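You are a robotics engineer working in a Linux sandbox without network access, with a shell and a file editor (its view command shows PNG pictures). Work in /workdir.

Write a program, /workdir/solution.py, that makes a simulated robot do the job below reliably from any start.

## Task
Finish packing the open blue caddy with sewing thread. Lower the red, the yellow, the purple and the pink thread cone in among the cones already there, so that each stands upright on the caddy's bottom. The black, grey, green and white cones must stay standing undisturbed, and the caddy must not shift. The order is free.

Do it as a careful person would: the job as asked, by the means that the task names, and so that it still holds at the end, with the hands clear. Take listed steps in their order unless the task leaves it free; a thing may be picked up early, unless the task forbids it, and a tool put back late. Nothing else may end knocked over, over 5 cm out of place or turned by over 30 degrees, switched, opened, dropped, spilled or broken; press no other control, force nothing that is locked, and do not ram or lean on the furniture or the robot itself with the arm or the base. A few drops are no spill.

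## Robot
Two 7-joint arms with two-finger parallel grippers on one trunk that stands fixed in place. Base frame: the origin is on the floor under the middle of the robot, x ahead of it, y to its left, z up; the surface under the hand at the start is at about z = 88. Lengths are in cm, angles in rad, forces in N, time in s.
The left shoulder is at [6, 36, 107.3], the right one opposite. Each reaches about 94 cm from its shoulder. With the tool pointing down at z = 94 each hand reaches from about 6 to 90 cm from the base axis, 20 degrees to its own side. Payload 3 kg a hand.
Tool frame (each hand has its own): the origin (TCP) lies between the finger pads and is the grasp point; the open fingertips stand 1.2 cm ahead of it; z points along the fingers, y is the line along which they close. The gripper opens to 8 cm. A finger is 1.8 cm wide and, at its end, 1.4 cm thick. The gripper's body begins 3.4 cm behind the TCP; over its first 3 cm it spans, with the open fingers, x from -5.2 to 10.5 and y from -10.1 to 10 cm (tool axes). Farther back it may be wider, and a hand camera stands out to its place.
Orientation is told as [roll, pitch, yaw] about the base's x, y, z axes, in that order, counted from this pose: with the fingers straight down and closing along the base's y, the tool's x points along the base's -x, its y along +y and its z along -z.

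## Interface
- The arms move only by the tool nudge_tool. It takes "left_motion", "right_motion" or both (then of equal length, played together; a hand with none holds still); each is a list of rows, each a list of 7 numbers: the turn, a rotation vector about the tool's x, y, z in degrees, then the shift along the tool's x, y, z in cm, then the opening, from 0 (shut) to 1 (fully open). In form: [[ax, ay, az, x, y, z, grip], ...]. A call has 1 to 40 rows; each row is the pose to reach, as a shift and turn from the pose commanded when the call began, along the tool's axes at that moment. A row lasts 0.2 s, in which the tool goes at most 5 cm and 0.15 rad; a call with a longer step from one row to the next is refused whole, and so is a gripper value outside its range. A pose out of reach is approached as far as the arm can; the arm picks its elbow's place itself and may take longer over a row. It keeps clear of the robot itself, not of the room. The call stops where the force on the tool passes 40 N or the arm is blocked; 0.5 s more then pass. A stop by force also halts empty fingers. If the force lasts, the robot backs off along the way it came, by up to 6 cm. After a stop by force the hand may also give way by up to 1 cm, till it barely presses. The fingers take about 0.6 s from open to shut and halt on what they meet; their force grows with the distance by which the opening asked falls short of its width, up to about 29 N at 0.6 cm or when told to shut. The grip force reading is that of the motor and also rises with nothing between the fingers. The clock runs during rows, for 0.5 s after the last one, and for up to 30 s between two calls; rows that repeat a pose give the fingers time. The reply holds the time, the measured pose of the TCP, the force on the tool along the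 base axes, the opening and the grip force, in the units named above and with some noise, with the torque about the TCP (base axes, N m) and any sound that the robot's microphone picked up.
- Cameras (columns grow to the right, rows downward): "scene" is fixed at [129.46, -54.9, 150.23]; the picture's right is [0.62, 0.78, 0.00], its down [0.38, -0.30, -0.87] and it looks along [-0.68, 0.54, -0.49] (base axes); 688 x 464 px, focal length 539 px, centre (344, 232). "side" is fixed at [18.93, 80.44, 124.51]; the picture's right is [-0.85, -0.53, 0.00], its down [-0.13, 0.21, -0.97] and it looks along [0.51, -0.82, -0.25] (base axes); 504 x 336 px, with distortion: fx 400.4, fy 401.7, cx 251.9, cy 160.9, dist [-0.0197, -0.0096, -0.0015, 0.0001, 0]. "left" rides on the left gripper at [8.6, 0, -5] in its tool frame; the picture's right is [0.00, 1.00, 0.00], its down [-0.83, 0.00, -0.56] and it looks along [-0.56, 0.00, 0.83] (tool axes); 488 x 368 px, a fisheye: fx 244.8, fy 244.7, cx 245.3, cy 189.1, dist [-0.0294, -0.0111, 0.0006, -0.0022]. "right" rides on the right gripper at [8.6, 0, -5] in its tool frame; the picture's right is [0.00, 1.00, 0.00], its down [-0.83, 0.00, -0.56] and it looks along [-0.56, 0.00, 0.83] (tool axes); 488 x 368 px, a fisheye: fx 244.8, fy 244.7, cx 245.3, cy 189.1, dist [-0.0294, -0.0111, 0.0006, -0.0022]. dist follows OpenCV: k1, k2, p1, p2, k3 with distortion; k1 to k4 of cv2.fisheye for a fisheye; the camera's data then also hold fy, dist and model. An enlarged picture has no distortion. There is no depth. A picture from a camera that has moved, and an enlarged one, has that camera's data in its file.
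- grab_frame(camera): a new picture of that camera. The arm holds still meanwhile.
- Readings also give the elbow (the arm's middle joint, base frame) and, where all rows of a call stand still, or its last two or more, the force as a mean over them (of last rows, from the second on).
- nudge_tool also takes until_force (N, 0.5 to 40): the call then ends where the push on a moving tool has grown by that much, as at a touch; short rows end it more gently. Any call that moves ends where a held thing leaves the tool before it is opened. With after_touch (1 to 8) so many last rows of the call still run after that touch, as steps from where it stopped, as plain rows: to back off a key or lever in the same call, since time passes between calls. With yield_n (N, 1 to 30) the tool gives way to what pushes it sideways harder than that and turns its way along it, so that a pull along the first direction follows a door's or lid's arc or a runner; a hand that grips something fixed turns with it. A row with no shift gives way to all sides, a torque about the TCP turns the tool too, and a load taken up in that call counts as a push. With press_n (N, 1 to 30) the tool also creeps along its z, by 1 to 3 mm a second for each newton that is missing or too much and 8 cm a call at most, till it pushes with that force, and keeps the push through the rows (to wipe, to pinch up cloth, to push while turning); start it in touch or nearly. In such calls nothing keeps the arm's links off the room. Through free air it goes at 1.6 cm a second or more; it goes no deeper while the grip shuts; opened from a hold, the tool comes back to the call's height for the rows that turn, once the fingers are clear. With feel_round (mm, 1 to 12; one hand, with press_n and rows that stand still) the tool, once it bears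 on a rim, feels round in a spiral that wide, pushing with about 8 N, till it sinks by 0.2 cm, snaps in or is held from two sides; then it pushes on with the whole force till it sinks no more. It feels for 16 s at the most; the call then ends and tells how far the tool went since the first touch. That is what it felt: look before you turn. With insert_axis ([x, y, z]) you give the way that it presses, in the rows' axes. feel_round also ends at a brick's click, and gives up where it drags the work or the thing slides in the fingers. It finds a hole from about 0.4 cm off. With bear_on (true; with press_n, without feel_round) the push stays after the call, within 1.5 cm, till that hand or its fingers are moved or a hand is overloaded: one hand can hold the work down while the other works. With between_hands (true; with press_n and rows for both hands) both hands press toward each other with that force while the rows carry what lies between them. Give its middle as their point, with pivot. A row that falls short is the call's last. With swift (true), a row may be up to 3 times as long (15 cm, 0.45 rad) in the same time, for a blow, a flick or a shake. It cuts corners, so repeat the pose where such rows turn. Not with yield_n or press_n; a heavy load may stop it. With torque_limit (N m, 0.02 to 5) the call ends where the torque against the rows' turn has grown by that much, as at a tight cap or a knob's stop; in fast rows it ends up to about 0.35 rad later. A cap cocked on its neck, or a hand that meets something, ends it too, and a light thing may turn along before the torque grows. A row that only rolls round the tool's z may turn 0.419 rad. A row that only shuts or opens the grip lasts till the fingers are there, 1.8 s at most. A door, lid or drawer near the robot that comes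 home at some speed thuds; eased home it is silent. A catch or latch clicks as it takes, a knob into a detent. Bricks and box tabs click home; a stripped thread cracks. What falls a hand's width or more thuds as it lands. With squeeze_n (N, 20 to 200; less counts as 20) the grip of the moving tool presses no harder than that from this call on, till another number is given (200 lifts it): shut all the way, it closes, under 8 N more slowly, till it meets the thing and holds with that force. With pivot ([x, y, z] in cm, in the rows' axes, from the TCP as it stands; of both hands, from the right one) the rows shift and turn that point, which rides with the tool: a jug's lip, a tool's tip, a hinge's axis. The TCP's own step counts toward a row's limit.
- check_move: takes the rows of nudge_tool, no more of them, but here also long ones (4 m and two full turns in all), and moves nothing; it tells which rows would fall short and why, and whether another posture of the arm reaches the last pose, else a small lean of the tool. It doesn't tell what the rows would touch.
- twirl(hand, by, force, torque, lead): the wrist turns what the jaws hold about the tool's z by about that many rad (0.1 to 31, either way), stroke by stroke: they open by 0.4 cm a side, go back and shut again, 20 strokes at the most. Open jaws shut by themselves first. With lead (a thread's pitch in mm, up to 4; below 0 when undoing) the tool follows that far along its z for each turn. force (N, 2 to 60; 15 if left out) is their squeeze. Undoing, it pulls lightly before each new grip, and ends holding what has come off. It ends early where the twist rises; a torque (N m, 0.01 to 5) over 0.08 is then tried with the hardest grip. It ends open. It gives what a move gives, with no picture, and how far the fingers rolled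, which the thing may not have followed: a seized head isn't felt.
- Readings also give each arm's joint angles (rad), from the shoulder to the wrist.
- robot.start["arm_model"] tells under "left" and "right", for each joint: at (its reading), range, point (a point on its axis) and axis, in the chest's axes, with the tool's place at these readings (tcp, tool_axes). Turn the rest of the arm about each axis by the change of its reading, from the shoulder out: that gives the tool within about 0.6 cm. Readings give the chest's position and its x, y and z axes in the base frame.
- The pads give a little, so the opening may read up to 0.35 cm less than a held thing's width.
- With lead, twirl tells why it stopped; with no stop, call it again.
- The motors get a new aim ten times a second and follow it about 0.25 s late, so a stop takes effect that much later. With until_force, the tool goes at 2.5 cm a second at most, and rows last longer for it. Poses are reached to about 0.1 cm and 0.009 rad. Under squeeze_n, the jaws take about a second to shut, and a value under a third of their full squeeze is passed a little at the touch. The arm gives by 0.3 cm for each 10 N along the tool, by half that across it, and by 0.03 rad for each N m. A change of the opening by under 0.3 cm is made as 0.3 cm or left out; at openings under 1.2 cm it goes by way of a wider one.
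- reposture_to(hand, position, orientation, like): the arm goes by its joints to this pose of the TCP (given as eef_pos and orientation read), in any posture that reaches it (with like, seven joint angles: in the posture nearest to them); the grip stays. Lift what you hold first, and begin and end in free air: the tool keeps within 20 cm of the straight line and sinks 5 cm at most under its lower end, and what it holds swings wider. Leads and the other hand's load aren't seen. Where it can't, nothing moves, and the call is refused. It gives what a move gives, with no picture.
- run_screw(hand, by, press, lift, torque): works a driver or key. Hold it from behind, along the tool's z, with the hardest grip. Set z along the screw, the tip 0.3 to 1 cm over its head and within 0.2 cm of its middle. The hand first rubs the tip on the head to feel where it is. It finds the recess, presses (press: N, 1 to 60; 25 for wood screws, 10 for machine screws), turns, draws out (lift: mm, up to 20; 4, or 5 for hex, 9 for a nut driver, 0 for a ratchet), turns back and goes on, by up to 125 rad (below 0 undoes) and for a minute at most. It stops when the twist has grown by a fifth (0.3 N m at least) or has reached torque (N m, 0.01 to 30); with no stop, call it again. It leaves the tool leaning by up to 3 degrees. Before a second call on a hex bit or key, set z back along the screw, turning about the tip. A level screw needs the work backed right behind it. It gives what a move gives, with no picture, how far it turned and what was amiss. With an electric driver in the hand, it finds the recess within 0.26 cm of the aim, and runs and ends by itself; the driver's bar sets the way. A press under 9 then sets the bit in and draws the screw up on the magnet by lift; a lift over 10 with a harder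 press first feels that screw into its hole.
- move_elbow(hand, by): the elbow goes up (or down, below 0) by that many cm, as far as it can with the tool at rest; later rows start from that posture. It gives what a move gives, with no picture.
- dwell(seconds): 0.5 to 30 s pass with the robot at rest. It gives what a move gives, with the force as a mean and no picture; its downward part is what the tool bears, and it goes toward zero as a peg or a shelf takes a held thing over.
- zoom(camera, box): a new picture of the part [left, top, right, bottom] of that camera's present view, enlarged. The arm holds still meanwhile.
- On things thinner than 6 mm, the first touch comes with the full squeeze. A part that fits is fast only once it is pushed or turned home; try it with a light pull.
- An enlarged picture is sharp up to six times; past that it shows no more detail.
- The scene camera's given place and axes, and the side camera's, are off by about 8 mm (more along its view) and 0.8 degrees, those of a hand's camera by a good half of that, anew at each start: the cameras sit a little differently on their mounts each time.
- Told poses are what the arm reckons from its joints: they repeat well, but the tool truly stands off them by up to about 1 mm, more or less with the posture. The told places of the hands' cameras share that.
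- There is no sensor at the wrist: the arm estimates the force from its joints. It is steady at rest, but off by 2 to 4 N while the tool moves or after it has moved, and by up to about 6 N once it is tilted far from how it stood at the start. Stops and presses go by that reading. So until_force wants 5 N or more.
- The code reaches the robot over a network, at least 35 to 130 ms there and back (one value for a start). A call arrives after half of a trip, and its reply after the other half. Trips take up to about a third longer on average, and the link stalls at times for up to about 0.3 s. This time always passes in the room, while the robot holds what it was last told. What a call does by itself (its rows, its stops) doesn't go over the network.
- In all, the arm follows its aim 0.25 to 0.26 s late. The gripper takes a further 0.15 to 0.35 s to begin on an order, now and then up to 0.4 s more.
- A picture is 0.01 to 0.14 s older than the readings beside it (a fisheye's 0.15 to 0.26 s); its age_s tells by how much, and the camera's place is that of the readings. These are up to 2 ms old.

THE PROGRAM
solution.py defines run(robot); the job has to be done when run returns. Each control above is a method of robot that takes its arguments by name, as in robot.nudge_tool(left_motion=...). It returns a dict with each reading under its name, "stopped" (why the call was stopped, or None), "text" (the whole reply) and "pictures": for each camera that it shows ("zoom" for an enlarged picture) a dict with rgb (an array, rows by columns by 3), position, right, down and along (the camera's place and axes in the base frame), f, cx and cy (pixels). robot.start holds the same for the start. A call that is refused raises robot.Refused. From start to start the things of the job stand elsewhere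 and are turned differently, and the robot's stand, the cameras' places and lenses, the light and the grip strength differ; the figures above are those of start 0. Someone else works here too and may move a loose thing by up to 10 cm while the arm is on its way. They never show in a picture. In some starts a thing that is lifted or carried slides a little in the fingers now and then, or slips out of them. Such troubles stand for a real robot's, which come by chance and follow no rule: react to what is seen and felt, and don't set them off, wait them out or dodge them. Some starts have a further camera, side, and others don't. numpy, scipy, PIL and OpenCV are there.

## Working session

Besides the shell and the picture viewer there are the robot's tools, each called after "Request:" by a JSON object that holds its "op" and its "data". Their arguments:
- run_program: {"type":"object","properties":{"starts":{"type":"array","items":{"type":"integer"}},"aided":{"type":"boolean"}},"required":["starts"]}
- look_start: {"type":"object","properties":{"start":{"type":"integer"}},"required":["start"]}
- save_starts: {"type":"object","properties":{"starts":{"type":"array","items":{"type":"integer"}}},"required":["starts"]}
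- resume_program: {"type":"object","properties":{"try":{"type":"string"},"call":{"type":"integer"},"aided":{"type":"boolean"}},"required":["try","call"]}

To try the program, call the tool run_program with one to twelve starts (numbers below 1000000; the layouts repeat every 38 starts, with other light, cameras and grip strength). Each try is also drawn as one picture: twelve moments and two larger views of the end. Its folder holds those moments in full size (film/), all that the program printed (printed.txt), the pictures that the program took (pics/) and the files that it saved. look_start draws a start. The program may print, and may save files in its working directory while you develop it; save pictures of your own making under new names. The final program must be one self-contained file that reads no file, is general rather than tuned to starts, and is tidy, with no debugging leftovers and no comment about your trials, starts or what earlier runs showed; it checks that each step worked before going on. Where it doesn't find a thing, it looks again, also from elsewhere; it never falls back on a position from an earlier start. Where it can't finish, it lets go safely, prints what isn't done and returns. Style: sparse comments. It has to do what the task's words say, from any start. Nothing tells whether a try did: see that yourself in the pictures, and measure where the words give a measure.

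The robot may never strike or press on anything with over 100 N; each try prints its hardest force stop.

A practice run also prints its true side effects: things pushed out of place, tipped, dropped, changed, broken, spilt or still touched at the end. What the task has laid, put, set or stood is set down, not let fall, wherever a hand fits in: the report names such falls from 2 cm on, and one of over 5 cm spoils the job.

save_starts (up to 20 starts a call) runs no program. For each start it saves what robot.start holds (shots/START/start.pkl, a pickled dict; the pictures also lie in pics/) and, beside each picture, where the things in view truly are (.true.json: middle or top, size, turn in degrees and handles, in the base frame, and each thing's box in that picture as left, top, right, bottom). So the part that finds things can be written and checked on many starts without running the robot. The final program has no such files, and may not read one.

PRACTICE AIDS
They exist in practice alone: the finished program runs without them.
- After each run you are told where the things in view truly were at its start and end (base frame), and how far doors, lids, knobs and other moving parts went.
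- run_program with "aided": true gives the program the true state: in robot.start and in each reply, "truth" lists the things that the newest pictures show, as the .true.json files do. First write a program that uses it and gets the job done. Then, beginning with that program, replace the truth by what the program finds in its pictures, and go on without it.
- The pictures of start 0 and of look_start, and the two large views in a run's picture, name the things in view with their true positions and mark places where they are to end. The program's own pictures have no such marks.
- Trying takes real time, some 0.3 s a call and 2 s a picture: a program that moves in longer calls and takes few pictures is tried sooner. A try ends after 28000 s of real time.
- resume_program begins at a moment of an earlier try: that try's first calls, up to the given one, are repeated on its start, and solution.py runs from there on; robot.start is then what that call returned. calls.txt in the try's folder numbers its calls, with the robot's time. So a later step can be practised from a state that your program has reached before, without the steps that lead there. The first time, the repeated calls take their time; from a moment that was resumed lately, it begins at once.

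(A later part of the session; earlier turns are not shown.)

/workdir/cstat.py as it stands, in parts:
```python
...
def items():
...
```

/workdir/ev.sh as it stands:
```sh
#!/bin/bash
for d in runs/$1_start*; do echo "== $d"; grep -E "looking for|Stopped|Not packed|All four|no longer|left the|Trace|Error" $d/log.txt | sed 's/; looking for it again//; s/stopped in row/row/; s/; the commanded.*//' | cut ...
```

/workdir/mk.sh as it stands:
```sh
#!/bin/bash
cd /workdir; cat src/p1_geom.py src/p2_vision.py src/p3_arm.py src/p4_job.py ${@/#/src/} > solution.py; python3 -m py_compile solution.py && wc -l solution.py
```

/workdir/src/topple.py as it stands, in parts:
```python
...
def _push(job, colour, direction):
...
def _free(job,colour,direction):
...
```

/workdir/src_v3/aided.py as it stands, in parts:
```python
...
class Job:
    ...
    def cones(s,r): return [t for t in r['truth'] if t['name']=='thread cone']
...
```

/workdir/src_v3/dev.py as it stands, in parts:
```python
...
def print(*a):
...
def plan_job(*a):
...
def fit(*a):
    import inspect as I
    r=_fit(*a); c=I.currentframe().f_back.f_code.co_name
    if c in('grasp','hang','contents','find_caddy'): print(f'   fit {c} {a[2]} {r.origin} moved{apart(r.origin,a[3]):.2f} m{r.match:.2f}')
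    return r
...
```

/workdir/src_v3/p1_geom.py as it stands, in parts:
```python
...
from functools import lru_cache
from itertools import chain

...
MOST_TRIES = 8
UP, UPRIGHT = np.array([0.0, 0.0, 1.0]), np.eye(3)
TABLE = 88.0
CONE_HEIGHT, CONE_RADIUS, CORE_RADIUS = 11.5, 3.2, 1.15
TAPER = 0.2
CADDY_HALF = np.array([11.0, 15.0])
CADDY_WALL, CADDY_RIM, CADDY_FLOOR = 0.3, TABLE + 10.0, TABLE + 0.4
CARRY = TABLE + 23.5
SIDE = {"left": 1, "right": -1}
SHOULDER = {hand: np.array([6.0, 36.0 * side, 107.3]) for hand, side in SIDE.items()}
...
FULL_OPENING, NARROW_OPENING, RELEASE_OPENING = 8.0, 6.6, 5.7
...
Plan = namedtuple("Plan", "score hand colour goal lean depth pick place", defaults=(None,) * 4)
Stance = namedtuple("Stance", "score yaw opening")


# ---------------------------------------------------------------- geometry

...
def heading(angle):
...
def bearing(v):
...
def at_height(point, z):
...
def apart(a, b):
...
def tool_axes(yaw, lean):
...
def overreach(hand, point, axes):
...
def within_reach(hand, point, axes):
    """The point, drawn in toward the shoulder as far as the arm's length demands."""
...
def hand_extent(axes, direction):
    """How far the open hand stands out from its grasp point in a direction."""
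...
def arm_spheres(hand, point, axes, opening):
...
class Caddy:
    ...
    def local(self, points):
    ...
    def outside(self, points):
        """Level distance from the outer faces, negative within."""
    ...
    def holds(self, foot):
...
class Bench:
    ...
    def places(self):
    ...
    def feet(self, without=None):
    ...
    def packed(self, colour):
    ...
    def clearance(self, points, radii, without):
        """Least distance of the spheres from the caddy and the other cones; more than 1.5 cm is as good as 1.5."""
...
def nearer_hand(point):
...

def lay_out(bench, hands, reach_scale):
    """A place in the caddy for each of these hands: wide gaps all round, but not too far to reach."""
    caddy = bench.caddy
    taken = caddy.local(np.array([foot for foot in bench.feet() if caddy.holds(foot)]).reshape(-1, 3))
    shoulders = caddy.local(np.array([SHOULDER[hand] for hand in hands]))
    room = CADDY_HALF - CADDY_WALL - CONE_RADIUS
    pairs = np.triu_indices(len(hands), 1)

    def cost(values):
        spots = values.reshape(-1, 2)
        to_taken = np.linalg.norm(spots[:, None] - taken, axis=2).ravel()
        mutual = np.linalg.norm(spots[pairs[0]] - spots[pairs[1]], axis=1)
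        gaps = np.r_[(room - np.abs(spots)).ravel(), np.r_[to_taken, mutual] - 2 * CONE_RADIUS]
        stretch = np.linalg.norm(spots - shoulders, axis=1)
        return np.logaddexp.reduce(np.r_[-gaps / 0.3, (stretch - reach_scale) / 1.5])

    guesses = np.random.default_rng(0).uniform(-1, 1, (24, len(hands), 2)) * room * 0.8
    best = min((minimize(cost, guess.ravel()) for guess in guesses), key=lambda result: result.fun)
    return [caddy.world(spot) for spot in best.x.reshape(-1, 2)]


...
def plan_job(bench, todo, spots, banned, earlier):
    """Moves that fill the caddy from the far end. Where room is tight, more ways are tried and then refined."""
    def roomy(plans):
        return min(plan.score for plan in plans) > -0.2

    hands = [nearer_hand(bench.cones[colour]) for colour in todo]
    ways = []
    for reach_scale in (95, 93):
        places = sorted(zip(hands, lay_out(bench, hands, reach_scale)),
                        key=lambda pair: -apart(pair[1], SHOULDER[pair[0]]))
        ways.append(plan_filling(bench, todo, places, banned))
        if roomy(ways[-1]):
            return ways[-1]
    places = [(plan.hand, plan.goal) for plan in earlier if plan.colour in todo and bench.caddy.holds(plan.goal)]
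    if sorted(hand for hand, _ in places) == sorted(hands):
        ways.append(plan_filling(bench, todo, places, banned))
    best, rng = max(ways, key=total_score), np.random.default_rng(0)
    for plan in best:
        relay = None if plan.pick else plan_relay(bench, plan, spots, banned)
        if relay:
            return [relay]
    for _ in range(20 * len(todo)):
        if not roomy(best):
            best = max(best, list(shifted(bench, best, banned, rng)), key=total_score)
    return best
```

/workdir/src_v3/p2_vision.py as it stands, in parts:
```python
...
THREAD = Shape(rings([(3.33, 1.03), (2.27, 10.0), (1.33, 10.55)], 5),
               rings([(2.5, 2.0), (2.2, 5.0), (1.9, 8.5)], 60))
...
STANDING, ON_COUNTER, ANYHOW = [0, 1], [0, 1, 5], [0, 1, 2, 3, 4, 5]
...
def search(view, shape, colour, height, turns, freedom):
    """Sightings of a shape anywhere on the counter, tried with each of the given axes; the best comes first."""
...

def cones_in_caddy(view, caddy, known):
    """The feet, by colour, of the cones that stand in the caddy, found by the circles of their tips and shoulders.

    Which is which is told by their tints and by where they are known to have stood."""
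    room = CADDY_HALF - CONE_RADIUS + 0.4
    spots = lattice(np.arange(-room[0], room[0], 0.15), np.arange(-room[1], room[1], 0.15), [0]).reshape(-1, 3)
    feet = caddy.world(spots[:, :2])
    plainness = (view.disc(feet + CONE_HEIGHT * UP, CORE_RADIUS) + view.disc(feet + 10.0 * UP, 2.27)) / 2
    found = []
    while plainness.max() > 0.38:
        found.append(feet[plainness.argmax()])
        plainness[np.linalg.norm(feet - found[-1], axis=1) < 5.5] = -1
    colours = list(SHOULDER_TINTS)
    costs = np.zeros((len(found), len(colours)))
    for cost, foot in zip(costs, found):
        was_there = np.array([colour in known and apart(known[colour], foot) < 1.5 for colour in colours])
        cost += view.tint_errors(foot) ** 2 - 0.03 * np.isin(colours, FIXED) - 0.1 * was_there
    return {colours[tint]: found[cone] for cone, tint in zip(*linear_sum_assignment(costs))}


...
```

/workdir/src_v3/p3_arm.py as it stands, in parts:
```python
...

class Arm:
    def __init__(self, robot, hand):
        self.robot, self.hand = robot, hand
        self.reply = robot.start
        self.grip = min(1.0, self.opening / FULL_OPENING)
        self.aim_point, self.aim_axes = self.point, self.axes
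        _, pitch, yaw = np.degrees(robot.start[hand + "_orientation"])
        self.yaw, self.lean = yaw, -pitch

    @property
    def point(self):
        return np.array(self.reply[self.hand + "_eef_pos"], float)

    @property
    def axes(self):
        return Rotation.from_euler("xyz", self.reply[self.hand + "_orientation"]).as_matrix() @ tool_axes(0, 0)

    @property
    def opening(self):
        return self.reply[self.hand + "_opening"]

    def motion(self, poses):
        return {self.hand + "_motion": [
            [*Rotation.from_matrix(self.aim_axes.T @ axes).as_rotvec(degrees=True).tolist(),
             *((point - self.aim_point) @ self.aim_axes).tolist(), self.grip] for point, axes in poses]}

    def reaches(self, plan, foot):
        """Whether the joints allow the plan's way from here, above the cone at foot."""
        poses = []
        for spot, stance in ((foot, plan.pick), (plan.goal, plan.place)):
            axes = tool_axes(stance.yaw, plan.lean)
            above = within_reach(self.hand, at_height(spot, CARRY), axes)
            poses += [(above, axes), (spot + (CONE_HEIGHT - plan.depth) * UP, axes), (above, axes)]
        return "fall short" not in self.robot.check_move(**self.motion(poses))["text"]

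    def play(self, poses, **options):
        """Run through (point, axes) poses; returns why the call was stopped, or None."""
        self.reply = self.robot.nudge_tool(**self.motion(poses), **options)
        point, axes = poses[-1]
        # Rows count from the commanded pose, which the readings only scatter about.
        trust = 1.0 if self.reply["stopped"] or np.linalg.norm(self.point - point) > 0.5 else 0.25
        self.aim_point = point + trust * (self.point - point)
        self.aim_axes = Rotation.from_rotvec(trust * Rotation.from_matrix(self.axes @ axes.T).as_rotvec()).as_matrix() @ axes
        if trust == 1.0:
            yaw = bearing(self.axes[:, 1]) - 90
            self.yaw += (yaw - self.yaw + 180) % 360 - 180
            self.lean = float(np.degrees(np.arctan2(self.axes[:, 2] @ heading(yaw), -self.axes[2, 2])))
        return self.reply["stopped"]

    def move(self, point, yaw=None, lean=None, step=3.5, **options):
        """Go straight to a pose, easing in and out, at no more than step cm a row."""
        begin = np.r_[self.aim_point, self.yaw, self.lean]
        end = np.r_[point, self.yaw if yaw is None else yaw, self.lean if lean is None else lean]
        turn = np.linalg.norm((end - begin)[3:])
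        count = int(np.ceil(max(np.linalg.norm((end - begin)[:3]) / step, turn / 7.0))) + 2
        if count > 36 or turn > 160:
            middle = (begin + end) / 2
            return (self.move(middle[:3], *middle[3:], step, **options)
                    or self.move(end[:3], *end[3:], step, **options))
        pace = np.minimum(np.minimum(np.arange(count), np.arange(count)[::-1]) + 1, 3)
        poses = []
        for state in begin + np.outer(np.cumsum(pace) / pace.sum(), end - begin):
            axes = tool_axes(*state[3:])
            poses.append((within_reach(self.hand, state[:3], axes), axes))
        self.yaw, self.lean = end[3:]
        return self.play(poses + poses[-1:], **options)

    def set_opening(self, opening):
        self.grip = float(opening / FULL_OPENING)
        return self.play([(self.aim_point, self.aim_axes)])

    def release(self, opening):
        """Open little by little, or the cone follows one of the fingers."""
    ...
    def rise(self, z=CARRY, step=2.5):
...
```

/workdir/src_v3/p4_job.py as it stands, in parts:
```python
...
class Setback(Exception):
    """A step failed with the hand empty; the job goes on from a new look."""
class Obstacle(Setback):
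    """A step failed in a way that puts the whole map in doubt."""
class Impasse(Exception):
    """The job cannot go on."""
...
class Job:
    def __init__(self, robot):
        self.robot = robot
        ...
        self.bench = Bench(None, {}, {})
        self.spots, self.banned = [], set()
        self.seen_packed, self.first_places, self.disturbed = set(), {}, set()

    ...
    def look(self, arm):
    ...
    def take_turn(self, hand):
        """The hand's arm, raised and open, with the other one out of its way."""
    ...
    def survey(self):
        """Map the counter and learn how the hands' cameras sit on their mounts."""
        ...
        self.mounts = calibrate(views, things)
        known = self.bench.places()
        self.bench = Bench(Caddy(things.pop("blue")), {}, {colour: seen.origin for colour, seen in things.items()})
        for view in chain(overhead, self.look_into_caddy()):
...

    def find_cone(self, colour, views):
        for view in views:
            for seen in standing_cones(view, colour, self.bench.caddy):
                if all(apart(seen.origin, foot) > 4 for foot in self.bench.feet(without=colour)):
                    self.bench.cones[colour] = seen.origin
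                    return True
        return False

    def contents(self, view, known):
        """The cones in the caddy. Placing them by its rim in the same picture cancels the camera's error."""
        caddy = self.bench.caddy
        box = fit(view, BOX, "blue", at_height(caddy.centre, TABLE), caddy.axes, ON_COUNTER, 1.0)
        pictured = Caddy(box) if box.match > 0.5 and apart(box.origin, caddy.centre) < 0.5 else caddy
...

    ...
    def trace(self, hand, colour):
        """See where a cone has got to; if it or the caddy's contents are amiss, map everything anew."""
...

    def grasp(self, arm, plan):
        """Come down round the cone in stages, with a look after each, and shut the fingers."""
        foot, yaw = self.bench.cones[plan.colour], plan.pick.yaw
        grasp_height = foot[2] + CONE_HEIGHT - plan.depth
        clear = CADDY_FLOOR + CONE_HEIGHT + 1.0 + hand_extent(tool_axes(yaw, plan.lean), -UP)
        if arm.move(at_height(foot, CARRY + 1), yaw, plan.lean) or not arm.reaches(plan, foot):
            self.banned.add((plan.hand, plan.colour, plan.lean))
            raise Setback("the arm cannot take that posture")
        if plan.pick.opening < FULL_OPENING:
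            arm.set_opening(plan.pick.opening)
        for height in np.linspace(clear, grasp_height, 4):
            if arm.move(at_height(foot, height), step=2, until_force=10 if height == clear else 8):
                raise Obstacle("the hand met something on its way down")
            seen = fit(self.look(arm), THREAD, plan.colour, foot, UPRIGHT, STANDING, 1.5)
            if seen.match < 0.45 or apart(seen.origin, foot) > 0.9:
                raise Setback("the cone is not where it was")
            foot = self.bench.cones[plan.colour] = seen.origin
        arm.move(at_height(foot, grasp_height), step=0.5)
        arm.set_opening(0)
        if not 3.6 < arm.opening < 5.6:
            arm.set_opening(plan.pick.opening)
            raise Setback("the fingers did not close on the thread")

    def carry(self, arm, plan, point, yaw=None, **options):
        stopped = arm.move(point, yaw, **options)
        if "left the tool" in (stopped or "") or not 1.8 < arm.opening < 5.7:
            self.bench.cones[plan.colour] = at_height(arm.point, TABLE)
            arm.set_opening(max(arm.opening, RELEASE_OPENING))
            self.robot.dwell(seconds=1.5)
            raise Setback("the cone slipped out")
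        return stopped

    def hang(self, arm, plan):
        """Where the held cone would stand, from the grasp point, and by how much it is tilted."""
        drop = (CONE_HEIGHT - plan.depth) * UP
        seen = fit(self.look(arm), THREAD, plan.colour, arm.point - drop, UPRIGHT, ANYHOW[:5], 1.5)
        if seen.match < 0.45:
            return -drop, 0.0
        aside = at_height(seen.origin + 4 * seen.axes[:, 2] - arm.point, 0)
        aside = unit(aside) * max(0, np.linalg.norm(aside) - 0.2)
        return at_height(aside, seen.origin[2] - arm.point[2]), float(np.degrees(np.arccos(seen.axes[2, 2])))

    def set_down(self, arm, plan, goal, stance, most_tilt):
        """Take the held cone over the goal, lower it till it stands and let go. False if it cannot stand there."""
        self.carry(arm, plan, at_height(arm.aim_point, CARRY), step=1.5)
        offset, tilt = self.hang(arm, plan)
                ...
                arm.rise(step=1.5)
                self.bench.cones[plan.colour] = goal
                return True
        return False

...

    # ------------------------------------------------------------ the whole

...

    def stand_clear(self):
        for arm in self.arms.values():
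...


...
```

View /workdir/v/a.png

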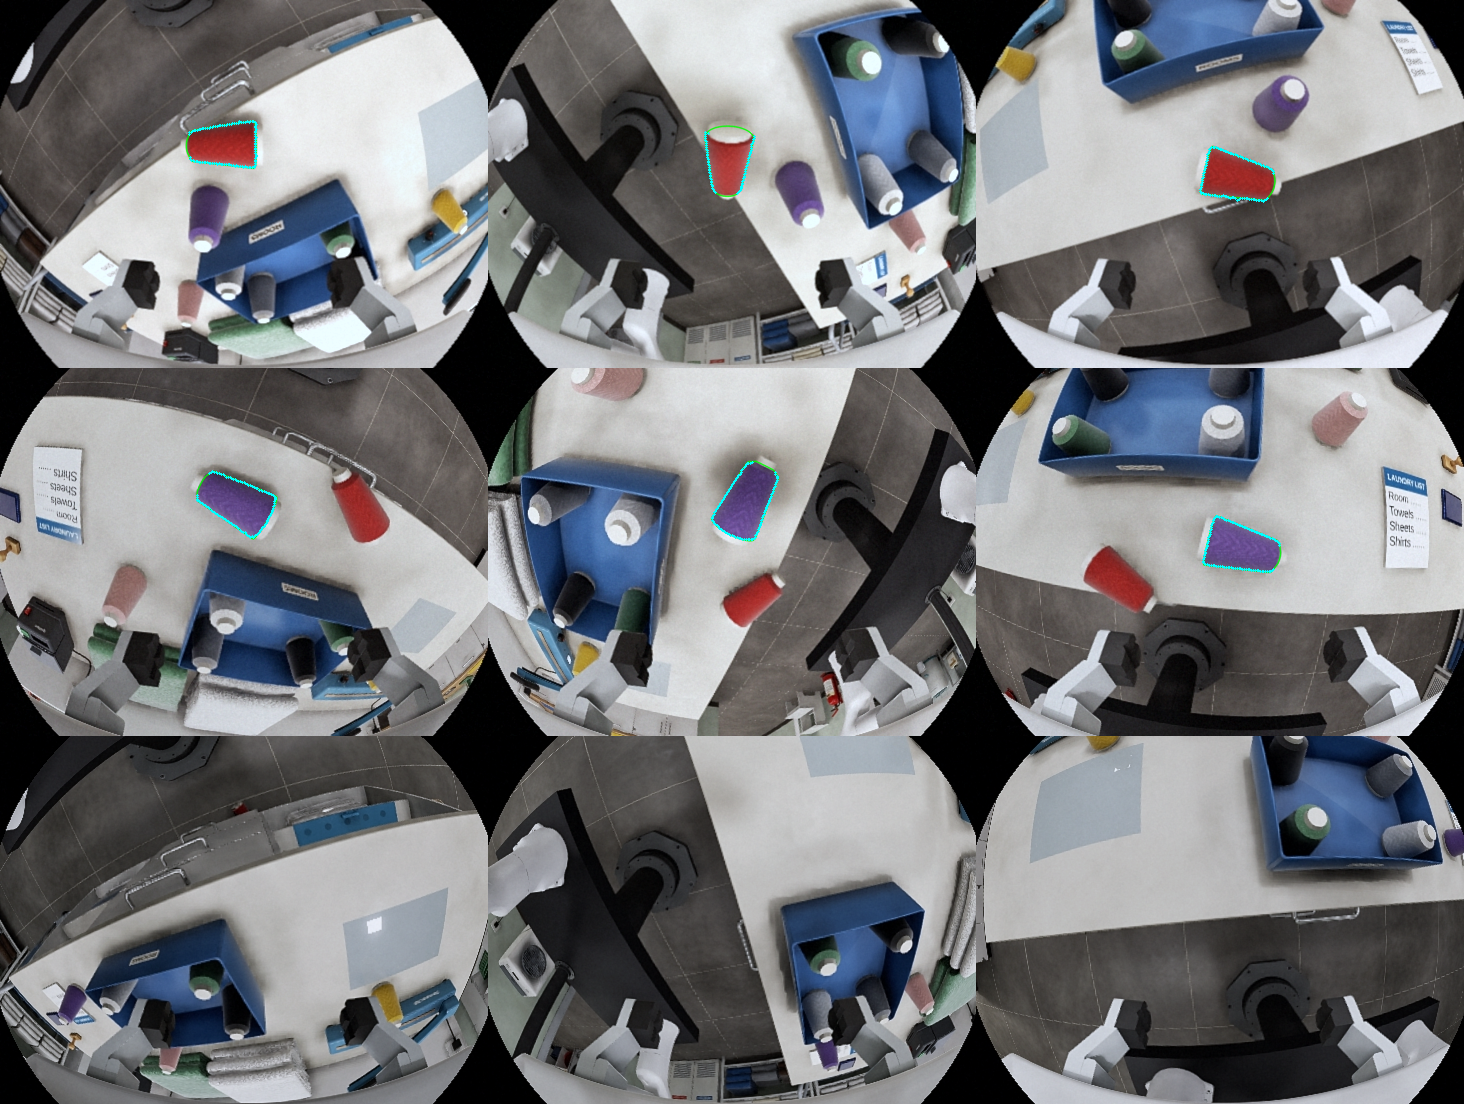

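```bash
cd /workdir && python3 - <<'E'
def sub(path,a,b):
    s=open(path).read(); assert s.count(a)==1,(path,a,s.count(a)); open(path,'w').write(s.replace(a,b))
p1,p2,p3,p4=[f'src/{n}.py' for n in ('p1_geom','p2_vision','p3_arm','p4_job')]
sub(p1,'from itertools import chain','from itertools import chain, islice, product')
sub(p1,'''TAPER = 0.2
''','''TAPER = 0.2
LYING_TILT, LYING_HEIGHT = 93.4, 3.0
''')
sub(p1,'''Stance = namedtuple("Stance", "score yaw opening")
''','''Stance = namedtuple("Stance", "score yaw opening")
Pose = namedtuple("Pose", "point yaw lean")
Rescue = namedtuple("Rescue", "hand colour goal lean pick place")
''')
sub(p1,'''def lay_out(bench, hands, reach_scale):
    """A place in the caddy for each of these hands: wide gaps all round, but not too far to reach."""
    caddy = bench.caddy
    taken = caddy.local(np.array([foot for foot in bench.feet() if caddy.holds(foot)]).reshape(-1, 3))
''','''def lay_out(bench, todo, hands, reach_scale):
    """A place in the caddy for each of these hands: wide gaps all round, but not too far to reach."""
    caddy = bench.caddy
    taken = caddy.local(np.array([foot for colour, foot in bench.places().items() if colour not in todo]))
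''')
sub(p1,'lay_out(bench, hands, reach_scale)),','lay_out(bench, todo, hands, reach_scale)),')
open(p1,'a').write('''

def plan_rescues(bench, colour, seen, spots):
    """Ways to take a fallen cone to a bare spot: upright if possible, else lying with its tip toward the arm."""
    def pose(hand, point, yaw, lean):
        outward = bearing(point - SHOULDER[hand])
        yaw = outward - SIDE[hand] * ((SIDE[hand] * (outward - yaw) + 120) % 360 - 120)
        axes = tool_axes(yaw, lean)
        room = bench.clearance(*arm_spheres(hand, point, axes, FULL_OPENING), colour)
        return Pose(point, yaw, lean) if room > 0.5 and overreach(hand, point, axes) < 0 else None

    hold = CONE_HEIGHT - 2.4
    grasp, tip = seen.origin + hold * seen.axes[:, 2], bearing(seen.axes[:, 2])
    hands = sorted(SIDE, key=lambda hand: hand != nearer_hand(grasp))
    spots = [spot for spot in spots
             if bench.caddy.outside(spot) > 7 and all(apart(spot, foot) > 10 for foot in bench.feet(without=colour))]
    for flip, lean in [(0, -40), (0, 0), (180, 0), (0, -20), (180, 20), (0, 20), (180, -20), (180, -40)]:
        for skew, hand in product((0, 15, -15, 30, -30), hands):
            pick = pose(hand, grasp, tip + flip + skew, lean)
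            for spot, turn in product(spots if pick else [], (0, 30, -30)):
                outward = bearing(spot - SHOULDER[hand]) + turn
                if (flip, lean) == (0, -40):
                    place = pose(hand, spot + hold * UP, outward, lean + LYING_TILT)
                else:
                    place = pose(hand, at_height(spot - 3.5 * heading(outward), grasp[2]), outward + 180 + flip, lean)
                if place and nearer_hand(spot) == hand and 45 < apart(spot, SHOULDER[hand]) < 80:
                    yield Rescue(hand, colour, spot, lean, pick, place)
                    break
''')
sub(p2,'''def cones_in_caddy(''','''def lying_cones(view, colour, caddy):
    turns = Rotation.from_euler("yz", [(LYING_TILT, angle) for angle in range(0, 360, 30)], degrees=True).as_matrix()
    return [seen for seen in search(view, THREAD, colour, TABLE + LYING_HEIGHT, turns, ON_COUNTER)
            if seen.match > 0.8 and caddy.outside(seen.origin) > 0]


def cones_in_caddy(''')
s=open(p3).read()
a=s.index('    def reaches'); b=s.index('    def play')
s=s[:a]+'''    def between(self, begin, end, fractions):
        """(point, axes) poses on the straight way from one Pose to another."""
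        poses = []
        for fraction in fractions:
            point, yaw, lean = (first + fraction * (last - first) for first, last in zip(begin, end))
            poses.append((within_reach(self.hand, point, tool_axes(yaw, lean)), tool_axes(yaw, lean)))
        return poses

    def reaches(self, pick, place):
        """Whether the joints allow the way from here down to one Pose, and from there over to another."""
        stops = [self.aim, raised(pick), pick, raised(pick), raised(place), place]
        poses = [pose for leg in zip(stops, stops[1:]) for pose in self.between(*leg, (1 / 3, 2 / 3, 1))]
        try:
            return "fall short" not in self.robot.check_move(**self.motion(poses))["text"]
        except self.robot.Refused:
            return False

'''+s[b:]
a=s.index('    def move'); b=s.index('    def set_opening')
s=s[:a]+'''    def move(self, point, yaw=None, lean=None, step=3.5, **options):
        """Go straight to a pose, easing in and out, at no more than step cm a row."""
        begin, end = self.aim, Pose(point, self.yaw if yaw is None else yaw, self.lean if lean is None else lean)
        turn = np.hypot(end.yaw - begin.yaw, end.lean - begin.lean)
        count = int(np.ceil(max(np.linalg.norm(end.point - begin.point) / step, turn / 7.0))) + 2
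        if count > 36 or turn > 160:
            middle = [(first + last) / 2 for first, last in zip(begin, end)]
            return self.move(*middle, step, **options) or self.move(*end, step, **options)
        pace = np.minimum(np.minimum(np.arange(count), np.arange(count)[::-1]) + 1, 3)
        self.yaw, self.lean = end.yaw, end.lean
        return self.play(self.between(begin, end, [*np.cumsum(pace) / pace.sum(), 1]), **options)

'''+s[b:]
s=s.replace('''    def motion(self''','''    @property
    def aim(self):
        return Pose(self.aim_point, self.yaw, self.lean)

    def motion(self''')
s=s.replace('''class Arm:''','''def raised(pose):
    return pose._replace(point=at_height(pose.point, CARRY + 1))


class Arm:''')
open(p3,'w').write(s)

sub(p4,'''        self.spots, self.banned = [], set()
''','''        self.spots, self.plans, self.banned = [], [], set()
        self.fallen, self.slipped = {}, set()
''')
sub(p4,'''        known = self.bench.places()
''','''        known, self.fallen = self.bench.places(), {}
''')
s=open(p4).read()
a=s.index('    def find_cone'); b=s.index('    def contents')
s=s[:a]+'''    def find_cone(self, colour, views):
        self.fallen.pop(colour, None)
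        for view, find in ((view, find) for view in views for find in (standing_cones, lying_cones)):
            for seen in find(view, colour, self.bench.caddy):
                middle = at_height(seen.origin + CONE_HEIGHT / 2 * seen.axes[:, 2], TABLE)
                if all(apart(middle, foot) > 4 for foot in self.bench.feet(without=colour)):
                    self.bench.cones[colour] = middle
                    if find is lying_cones:
                        self.fallen[colour] = seen
                    return

'''+s[b:]
a=s.index('    def grasp'); b=s.index('    def hang')
s=s[:a]+'''    def grasp(self, arm, plan):
        """Come down round the cone in stages, with a look after each, and shut the fingers."""
        foot, hold = self.bench.cones[plan.colour], (CONE_HEIGHT - plan.depth) * UP
        pick, place = Pose(foot + hold, plan.pick.yaw, plan.lean), Pose(plan.goal + hold, plan.place.yaw, plan.lean)
        if arm.move(*raised(pick)) or not arm.reaches(pick, place):
            self.banned.add((plan.hand, plan.colour, plan.lean))
            raise Setback("the arm cannot take that posture")
        if plan.pick.opening < FULL_OPENING:
            arm.set_opening(plan.pick.opening)
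        clear = CADDY_FLOOR + CONE_HEIGHT + 1.0 + hand_extent(arm.axes, -UP)
        for height in np.linspace(clear, pick.point[2], 4):
            if arm.move(at_height(foot, height), step=2, until_force=10 if height == clear else 8):
                raise Obstacle("the hand met something on its way down")
            if not self.bench.packed(plan.colour):
                foot = self.bench.cones[plan.colour] = self.confirm(arm, plan.colour, foot, UPRIGHT, STANDING)
        arm.move(foot + hold, step=0.5)
        self.shut(arm)

    def confirm(self, arm, colour, origin, axes, freedom):
        seen = fit(self.look(arm), THREAD, colour, origin, axes, freedom, 1.5)
        if seen.match < 0.45 or apart(seen.origin, origin) > 0.9:
            raise Setback("the cone is not where it was")
        return seen.origin

    def shut(self, arm):
        opening = arm.opening
        arm.set_opening(0)
        if not 3.6 < arm.opening < 5.6:
            arm.release(min(opening, FULL_OPENING))
            raise Setback("the fingers did not close on the thread")

    def carry(self, arm, colour, *pose, **options):
        stopped = arm.move(*pose, **options)
        if "left the tool" in (stopped or "") or not 1.8 < arm.opening < 5.7:
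            self.bench.cones[colour] = at_height(arm.point, TABLE)
            self.slipped.add(colour)
            arm.set_opening(max(arm.opening, RELEASE_OPENING))
            self.robot.dwell(seconds=1.5)
            raise Setback("the cone slipped out")
        return stopped

'''+s[b:]
s=s.replace('self.carry(arm, plan, ','self.carry(arm, plan.colour, ')
s=s.replace('''                self.bench.cones[plan.colour] = goal
''','''                self.bench.cones[plan.colour] = goal
                self.slipped.discard(plan.colour)
''')
a=s.index('    # ------------------------------------------------------------ the whole'); b=s.index('    def stand_clear')
s=s[:a]+'''    def rescue(self, plan):
        """Pick up a fallen cone and set it on a bare spot."""
        arm, seen = self.take_turn(plan.hand), self.fallen[plan.colour]
        if arm.move(*raised(plan.pick)) or arm.move(plan.pick.point + 7 * UP, step=2, until_force=10):
            raise Obstacle("the hand met something on its way down")
        shift = self.confirm(arm, plan.colour, seen.origin, seen.axes, ON_COUNTER) - seen.origin
        if arm.move(plan.pick.point + shift, step=1, until_force=8):
            raise Obstacle("the hand met something on its way down")
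        self.shut(arm)
        self.carry(arm, plan.colour, *raised(plan.pick), step=1.5)
        self.carry(arm, plan.colour, *raised(plan.place), step=2.5)
        self.carry(arm, plan.colour, plan.place.point + 3 * UP, step=1, until_force=10)
        self.carry(arm, plan.colour, plan.place.point - 1.5 * UP, step=0.25, until_force=6)
        arm.release(FULL_OPENING)
        arm.rise(step=1.5)
        self.bench.cones[plan.colour] = plan.goal

    # ------------------------------------------------------------ the whole

    def next_move(self, todo):
        for colour in filter(self.fallen.get, todo):
            for plan in islice(plan_rescues(self.bench, colour, self.fallen[colour], self.spots), 40):
                if (plan.hand, colour, plan.lean) not in self.banned:
                    if self.take_turn(plan.hand).reaches(plan.pick, plan.place):
                        return self.rescue, plan
        self.plans = plan_job(self.bench, todo, self.spots, self.banned, self.plans)
        for plan in self.plans:
            if plan.pick and plan.colour not in self.fallen:
                return self.transfer, plan
        raise Impasse("no grasp fits")

    def pack(self):
        """Move cone after cone; one that has slipped into the caddy is taken again and set down properly."""
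        self.survey()
        tries = Counter()
        while todo := [colour for colour in self.bench.cones
                       if (colour in self.slipped or not self.bench.packed(colour)) and tries[colour] < MOST_TRIES]:
            move, plan = self.next_move(todo)
            tries[plan.colour] += 1
            try:
                move(plan)
            except Obstacle as obstacle:
                print(f"{plan.colour}: {obstacle}; looking at everything again")
                self.banned.add((plan.hand, plan.colour, plan.lean))
                self.survey()
                continue
            except Setback as setback:
                print(f"{plan.colour}: {setback}; looking for it again")
            self.trace(plan.hand, plan.colour)

'''+s[b:]
open(p4,'w').write(s)
E
python3 --version; cat > src/exp2.py <<'E'
_transfer=Job.transfer; _state=dict(n=0,rng=None,pushed=set())
def _t(self,plan):
    S=_state
    if S['rng'] is None: S['rng']=np.random.default_rng(int(abs(self.robot.start['left_eef_pos'][0])*100)+1)
    if plan.colour not in S['pushed'] and not self.fallen:
        S['pushed'].add(plan.colour)
        for _ in range(30):
            a=S['rng'].uniform(0,360)
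            foot=self.bench.cones[plan.colour]
            if _free(self,plan.colour,a) and (foot+9*heading(a))[0]>min(foot[0],62):
                print('PUSH',plan.colour,foot,round(a)); _push(self,plan.colour,a)
                raise Setback('pushed over for a test')
    return _transfer(self,plan)
Job.transfer=_t
E
cat >> src/dev.py <<'E'
_rescue=Job.rescue
def _r(self,p):
    s=self.fallen[p.colour]; print('RESCUE',p.hand,p.colour,s.origin,round(bearing(s.axes[:,2])),'pick',round(p.pick.yaw),p.pick.lean,'place',p.place.point,round(p.place.yaw),p.place.lean); return _rescue(self,p)
Job.rescue=_r
E
sed -i "s/if c in('grasp',/if c in('confirm',/" src/dev.py; sed -i 's/looking for|/looking for|looking at|PUSH|RESCUE|/; s/no longer|/o longer|/' ev.sh; ./mk.sh dev.py topple.py exp2.py
```

```text
Python 3.13.15
1124 solution.py
```

Request:
{"op": "run_program", "data": {"starts": [74,69,72,68], "aided": true}}

```text
start 74: the program ran to its end; ended at 349 s after 161 calls; force stops 0; side effects: none; picture: runs/018_start74/film.png
truly, at the start (base frame, cm): thread cone middle [54.5, 25.5, 93.7], turned -152.0 degrees; room caddy top [66.2, -2.0, 88.3], turned -90.0 degrees; thread cone middle [90.5, 37.3, 93.7], turned -106.0 degrees; thread cone middle [53.2, -26.9, 93.7], turned -158.0 degrees; thread cone middle [86.2, -33.1, 93.7], turned -93.0 degrees; thread cone middle [72.7, 8.5, 94.1], turned 180.0 degrees; thread cone middle [72.7, -12.5, 94.1], turned 180.0 degrees; thread cone middle [59.7, 8.5, 94.1], turned 180.0 degrees; thread cone middle [59.7, -12.5, 94.1], turned 180.0 degrees; room caddy middle [66.2, -2.0, 93.0], turned -90.0 degrees; film sleeve middle [75.0, 45.0, 88.0], its own corners [[85.0, 58.0, 88.0], [65.0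, 58.0, 88.0], [65.0, 32.0, 88.0], [85.0, 32.0, 88.0]], 100% lying open; laundry list pad middle [68.0, -48.0, 88.4], turned -86.0 degrees; bag sealer arm middle [102.0, 40.7, 103.9], turned to -0.0 degrees (shut 0.0, open 18.0); bag sealer timer dial middle [96.8, 30.0, 91.2], turned to -80.0 degrees (shut -80.0, open 80.0)
truly, at the end (base frame, cm): thread cone middle [66.0, 3.5, 94.1], turned -152.0 degrees; room caddy top [66.2, -2.0, 88.3], turned -90.0 degrees; thread cone middle [60.1, -2.2, 94.1], turned -131.0 degrees; thread cone middle [61.7, -25.0, 90.7], turned -58.0 degrees; thread cone middle [66.1, -7.8, 94.1], turned -85.0 degrees; thread cone middle [72.7, 8.5, 94.1], turned 180.0 degrees; thread cone middle [72.7, -12.5, 94.1], turned 180.0 degrees; thread cone middle [59.7, 8.5, 94.1], turned 180.0 degrees; thread cone middle [59.7, -12.5, 94.1], turned 180.0 degrees; laundry list pad middle [68.0, -48.0, 88.4], turned -86.0 degrees; film sleeve middle [75.0, 45.0, 88.0], its own corners [[85.0, 58.0, 88.0], [65.0, 58.0, 88.0], [65.0, 32.0, 88.0], [85.0, 32.0, 88.0]], 100% lying open
truly, parts that move: bag sealer arm turns from 0 (shut) to 18 (open) degrees: -0 at the start, -0 to -0 on the way, -0 at the end; bag sealer timer dial turns from -80 (shut) to 80 (open) degrees: -80 at the start, -80 to -80 on the way, -80 at the end; tickets drawer slides from 0 (shut) to 390 (open) mm: 0 at the start, 0 to 0 on the way, 0 at the end; ticket printer print key slides from 0 (shut) to 3 (open) mm: -0 at the start, -0 to -0 on the way, -0 at the end; ticket printer power switch turns from 0 (shut) to 24 (open) degrees: -0 at the start, -0 to -0 on the way, -0 at the end; ticket printer lid turns from 0 (shut) to 95 (open) degrees: -0 at the start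, -0 to -0 on the way, -0 at the end

start 69: the program ran to its end; ended at 619 s after 270 calls; force stops 1, the hardest at 48 N; side effects: none; picture: runs/018_start69/film.png
truly, at the start (base frame, cm): thread cone middle [62.5, 7.6, 93.7], turned -26.0 degrees; thread cone middle [94.5, 35.4, 93.7], turned 104.0 degrees; thread cone middle [65.8, -8.1, 93.7], turned -107.0 degrees; thread cone middle [85.7, -29.7, 93.7], turned 113.0 degrees; thread cone middle [91.4, 8.5, 94.1], turned 180.0 degrees; thread cone middle [91.4, -12.5, 94.1], turned 180.0 degrees; thread cone middle [78.4, 8.5, 94.1], turned 180.0 degrees; thread cone middle [78.4, -12.5, 94.1], turned 180.0 degrees; laundry list pad middle [73.0, -48.0, 88.4], turned -86.0 degrees; film sleeve middle [80.0, 45.0, 88.0], its own corners [[90.0, 58.0, 88.0], [70.0, 58.0, 88.0], [70.0, 32.0, 88.0], [90.0, 32.0, 88.0]], 100% lying open; room caddy middle [84.9, -2.0, 93.0], turned -90.0 degrees
truly, at the end (base frame, cm): thread cone middle [78.6, 0.5, 94.1], turned -113.0 degrees; room caddy top [84.9, -2.0, 88.3], turned -90.0 degrees; thread cone middle [83.0, -6.2, 94.1], turned 45.0 degrees; thread cone middle [86.5, 2.2, 94.1], turned -27.0 degrees; thread cone middle [90.6, -4.6, 94.1], turned 79.0 degrees; thread cone middle [91.4, 8.5, 94.1], turned 180.0 degrees; thread cone middle [91.4, -12.5, 94.1], turned 180.0 degrees; thread cone middle [78.4, 8.5, 94.1], turned 180.0 degrees; thread cone middle [78.4, -12.5, 94.1], turned 180.0 degrees; laundry list pad middle [73.0, -48.0, 88.4], turned -86.0 degrees
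truly, parts that move: bag sealer timer dial turns from -80 (shut) to 80 (open) degrees: -80 at the start, -80 to -80 on the way, -80 at the end; tickets drawer slides from 0 (shut) to 390 (open) mm: 0 at the start, 0 to 0 on the way, 0 at the end; bag sealer arm turns from 0 (shut) to 18 (open) degrees: -0 at the start, -0 to -0 on the way, -0 at the end; ticket printer power switch turns from 0 (shut) to 24 (open) degrees: -0 at the start, -0 to -0 on the way, -0 at the end; ticket printer print key slides from 0 (shut) to 3 (open) mm: -0 at the start, -0 to -0 on the way, -0 at the end

start 72: the program ran to its end; ended at 718 s after 280 calls; force stops 0; side effects: none; picture: runs/018_start72/film.png
truly, at the start (base frame, cm): thread cone middle [54.9, 24.1, 93.7], turned 17.0 degrees; room caddy top [67.4, -2.0, 88.3], turned -90.0 degrees; thread cone middle [89.1, 40.3, 93.7], turned 96.0 degrees; thread cone middle [63.6, -35.5, 93.7], turned -37.0 degrees; thread cone middle [90.0, -18.9, 93.7], turned -143.0 degrees; thread cone middle [73.9, 8.5, 94.1], turned 180.0 degrees; thread cone middle [73.9, -12.5, 94.1], turned 180.0 degrees; thread cone middle [60.9, 8.5, 94.1], turned 180.0 degrees; thread cone middle [60.9, -12.5, 94.1], turned 180.0 degrees; room caddy middle [67.4, -2.0, 93.0], turned -90.0 degrees; laundry list pad middle [68.0, -48.0, 88.4], turned -86.0 degrees
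truly, at the end (base frame, cm): thread cone middle [67.3, 3.2, 94.1], turned 13.0 degrees; room caddy top [67.4, -2.0, 88.3], turned -90.0 degrees; thread cone middle [62.2, -3.7, 94.1], turned 68.0 degrees; thread cone middle [72.5, -4.1, 94.1], turned 3.0 degrees; thread cone middle [80.0, -29.9, 90.6], turned 89.0 degrees; thread cone middle [73.9, 8.5, 94.1], turned 180.0 degrees; thread cone middle [73.9, -12.5, 94.1], turned 180.0 degrees; thread cone middle [60.9, 8.5, 94.1], turned 180.0 degrees; thread cone middle [60.9, -12.5, 94.1], turned 180.0 degrees; laundry list pad middle [68.0, -48.0, 88.4], turned -86.0 degrees; film sleeve middle [75.0, 45.0, 88.0], its own corners [[85.0, 58.0, 88.0], [65.0, 58.0, 88.0], [65.0, 32.0, 88.0], [85.0, 32.0, 88.0]], 100% lying open
truly, parts that move: tickets drawer slides from 0 (shut) to 390 (open) mm: 0 at the start, 0 to 0 on the way, 0 at the end; ticket printer print key slides from 0 (shut) to 3 (open) mm: -0 at the start, -0 to -0 on the way, -0 at the end; ticket printer power switch turns from 0 (shut) to 24 (open) degrees: -0 at the start, -0 to -0 on the way, -0 at the end; bag sealer timer dial turns from -80 (shut) to 80 (open) degrees: -80 at the start, -80 to -80 on the way, -80 at the end; bag sealer arm turns from 0 (shut) to 18 (open) degrees: -0 at the start, -0 to -0 on the way, -0 at the end

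start 68: the program ran to its end; ended at 1090 s after 448 calls; force stops 0; side effects: none; picture: runs/018_start68/film.png
truly, at the start (base frame, cm): thread cone middle [60.2, 21.1, 93.7], turned 28.0 degrees; room caddy top [81.2, -2.0, 88.3], turned -90.0 degrees; thread cone middle [76.3, 27.1, 93.7], turned 129.0 degrees; thread cone middle [83.6, -36.9, 93.7], turned -112.0 degrees; thread cone middle [84.5, -49.5, 93.7], turned -54.0 degrees; thread cone middle [87.7, 8.5, 94.1], turned 180.0 degrees; thread cone middle [87.7, -12.5, 94.1], turned -180.0 degrees; thread cone middle [74.7, 8.5, 94.1], turned -180.0 degrees; thread cone middle [74.7, -12.5, 94.1], turned -180.0 degrees; laundry list pad middle [68.0, -48.0, 88.4], turned -86.0 degrees
truly, at the end (base frame, cm): thread cone middle [81.3, 3.4, 94.1], turned 95.0 degrees; room caddy top [81.2, -2.0, 88.3], turned -90.0 degrees; thread cone middle [75.3, -2.4, 94.1], turned 101.0 degrees; thread cone middle [87.3, -2.4, 94.1], turned 15.0 degrees; thread cone middle [81.2, -7.9, 94.1], turned -141.0 degrees; thread cone middle [87.7, 8.5, 94.1], turned -180.0 degrees; thread cone middle [87.7, -12.5, 94.1], turned -180.0 degrees; thread cone middle [74.7, 8.5, 94.1], turned -180.0 degrees; thread cone middle [74.7, -12.5, 94.1], turned -180.0 degrees; laundry list pad middle [68.0, -48.0, 88.4], turned -86.0 degrees; film sleeve middle [75.0, 45.0, 88.0], its own corners [[85.0, 58.0, 88.0], [65.0, 58.0, 88.0], [65.0, 32.0, 88.0], [85.0, 32.0, 88.0]], 100% lying open
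truly, parts that move: bag sealer timer dial turns from -80 (shut) to 80 (open) degrees: -80 at the start, -80 to -80 on the way, -80 at the end; ticket printer print key slides from 0 (shut) to 3 (open) mm: -0 at the start, -0 to -0 on the way, -0 at the end; ticket printer power switch turns from 0 (shut) to 24 (open) degrees: -0 at the start, -0 to -0 on the way, -0 at the end; ticket printer lid turns from 0 (shut) to 95 (open) degrees: -0 at the start, -0 to -0 on the way, -0 at the end; tickets drawer slides from 0 (shut) to 390 (open) mm: 0 at the start, 0 to 0 on the way, 0 at the end; bag sealer arm turns from 0 (shut) to 18 (open) degrees: -0 at the start, -0 to -0 on the way, -0 at the end
```

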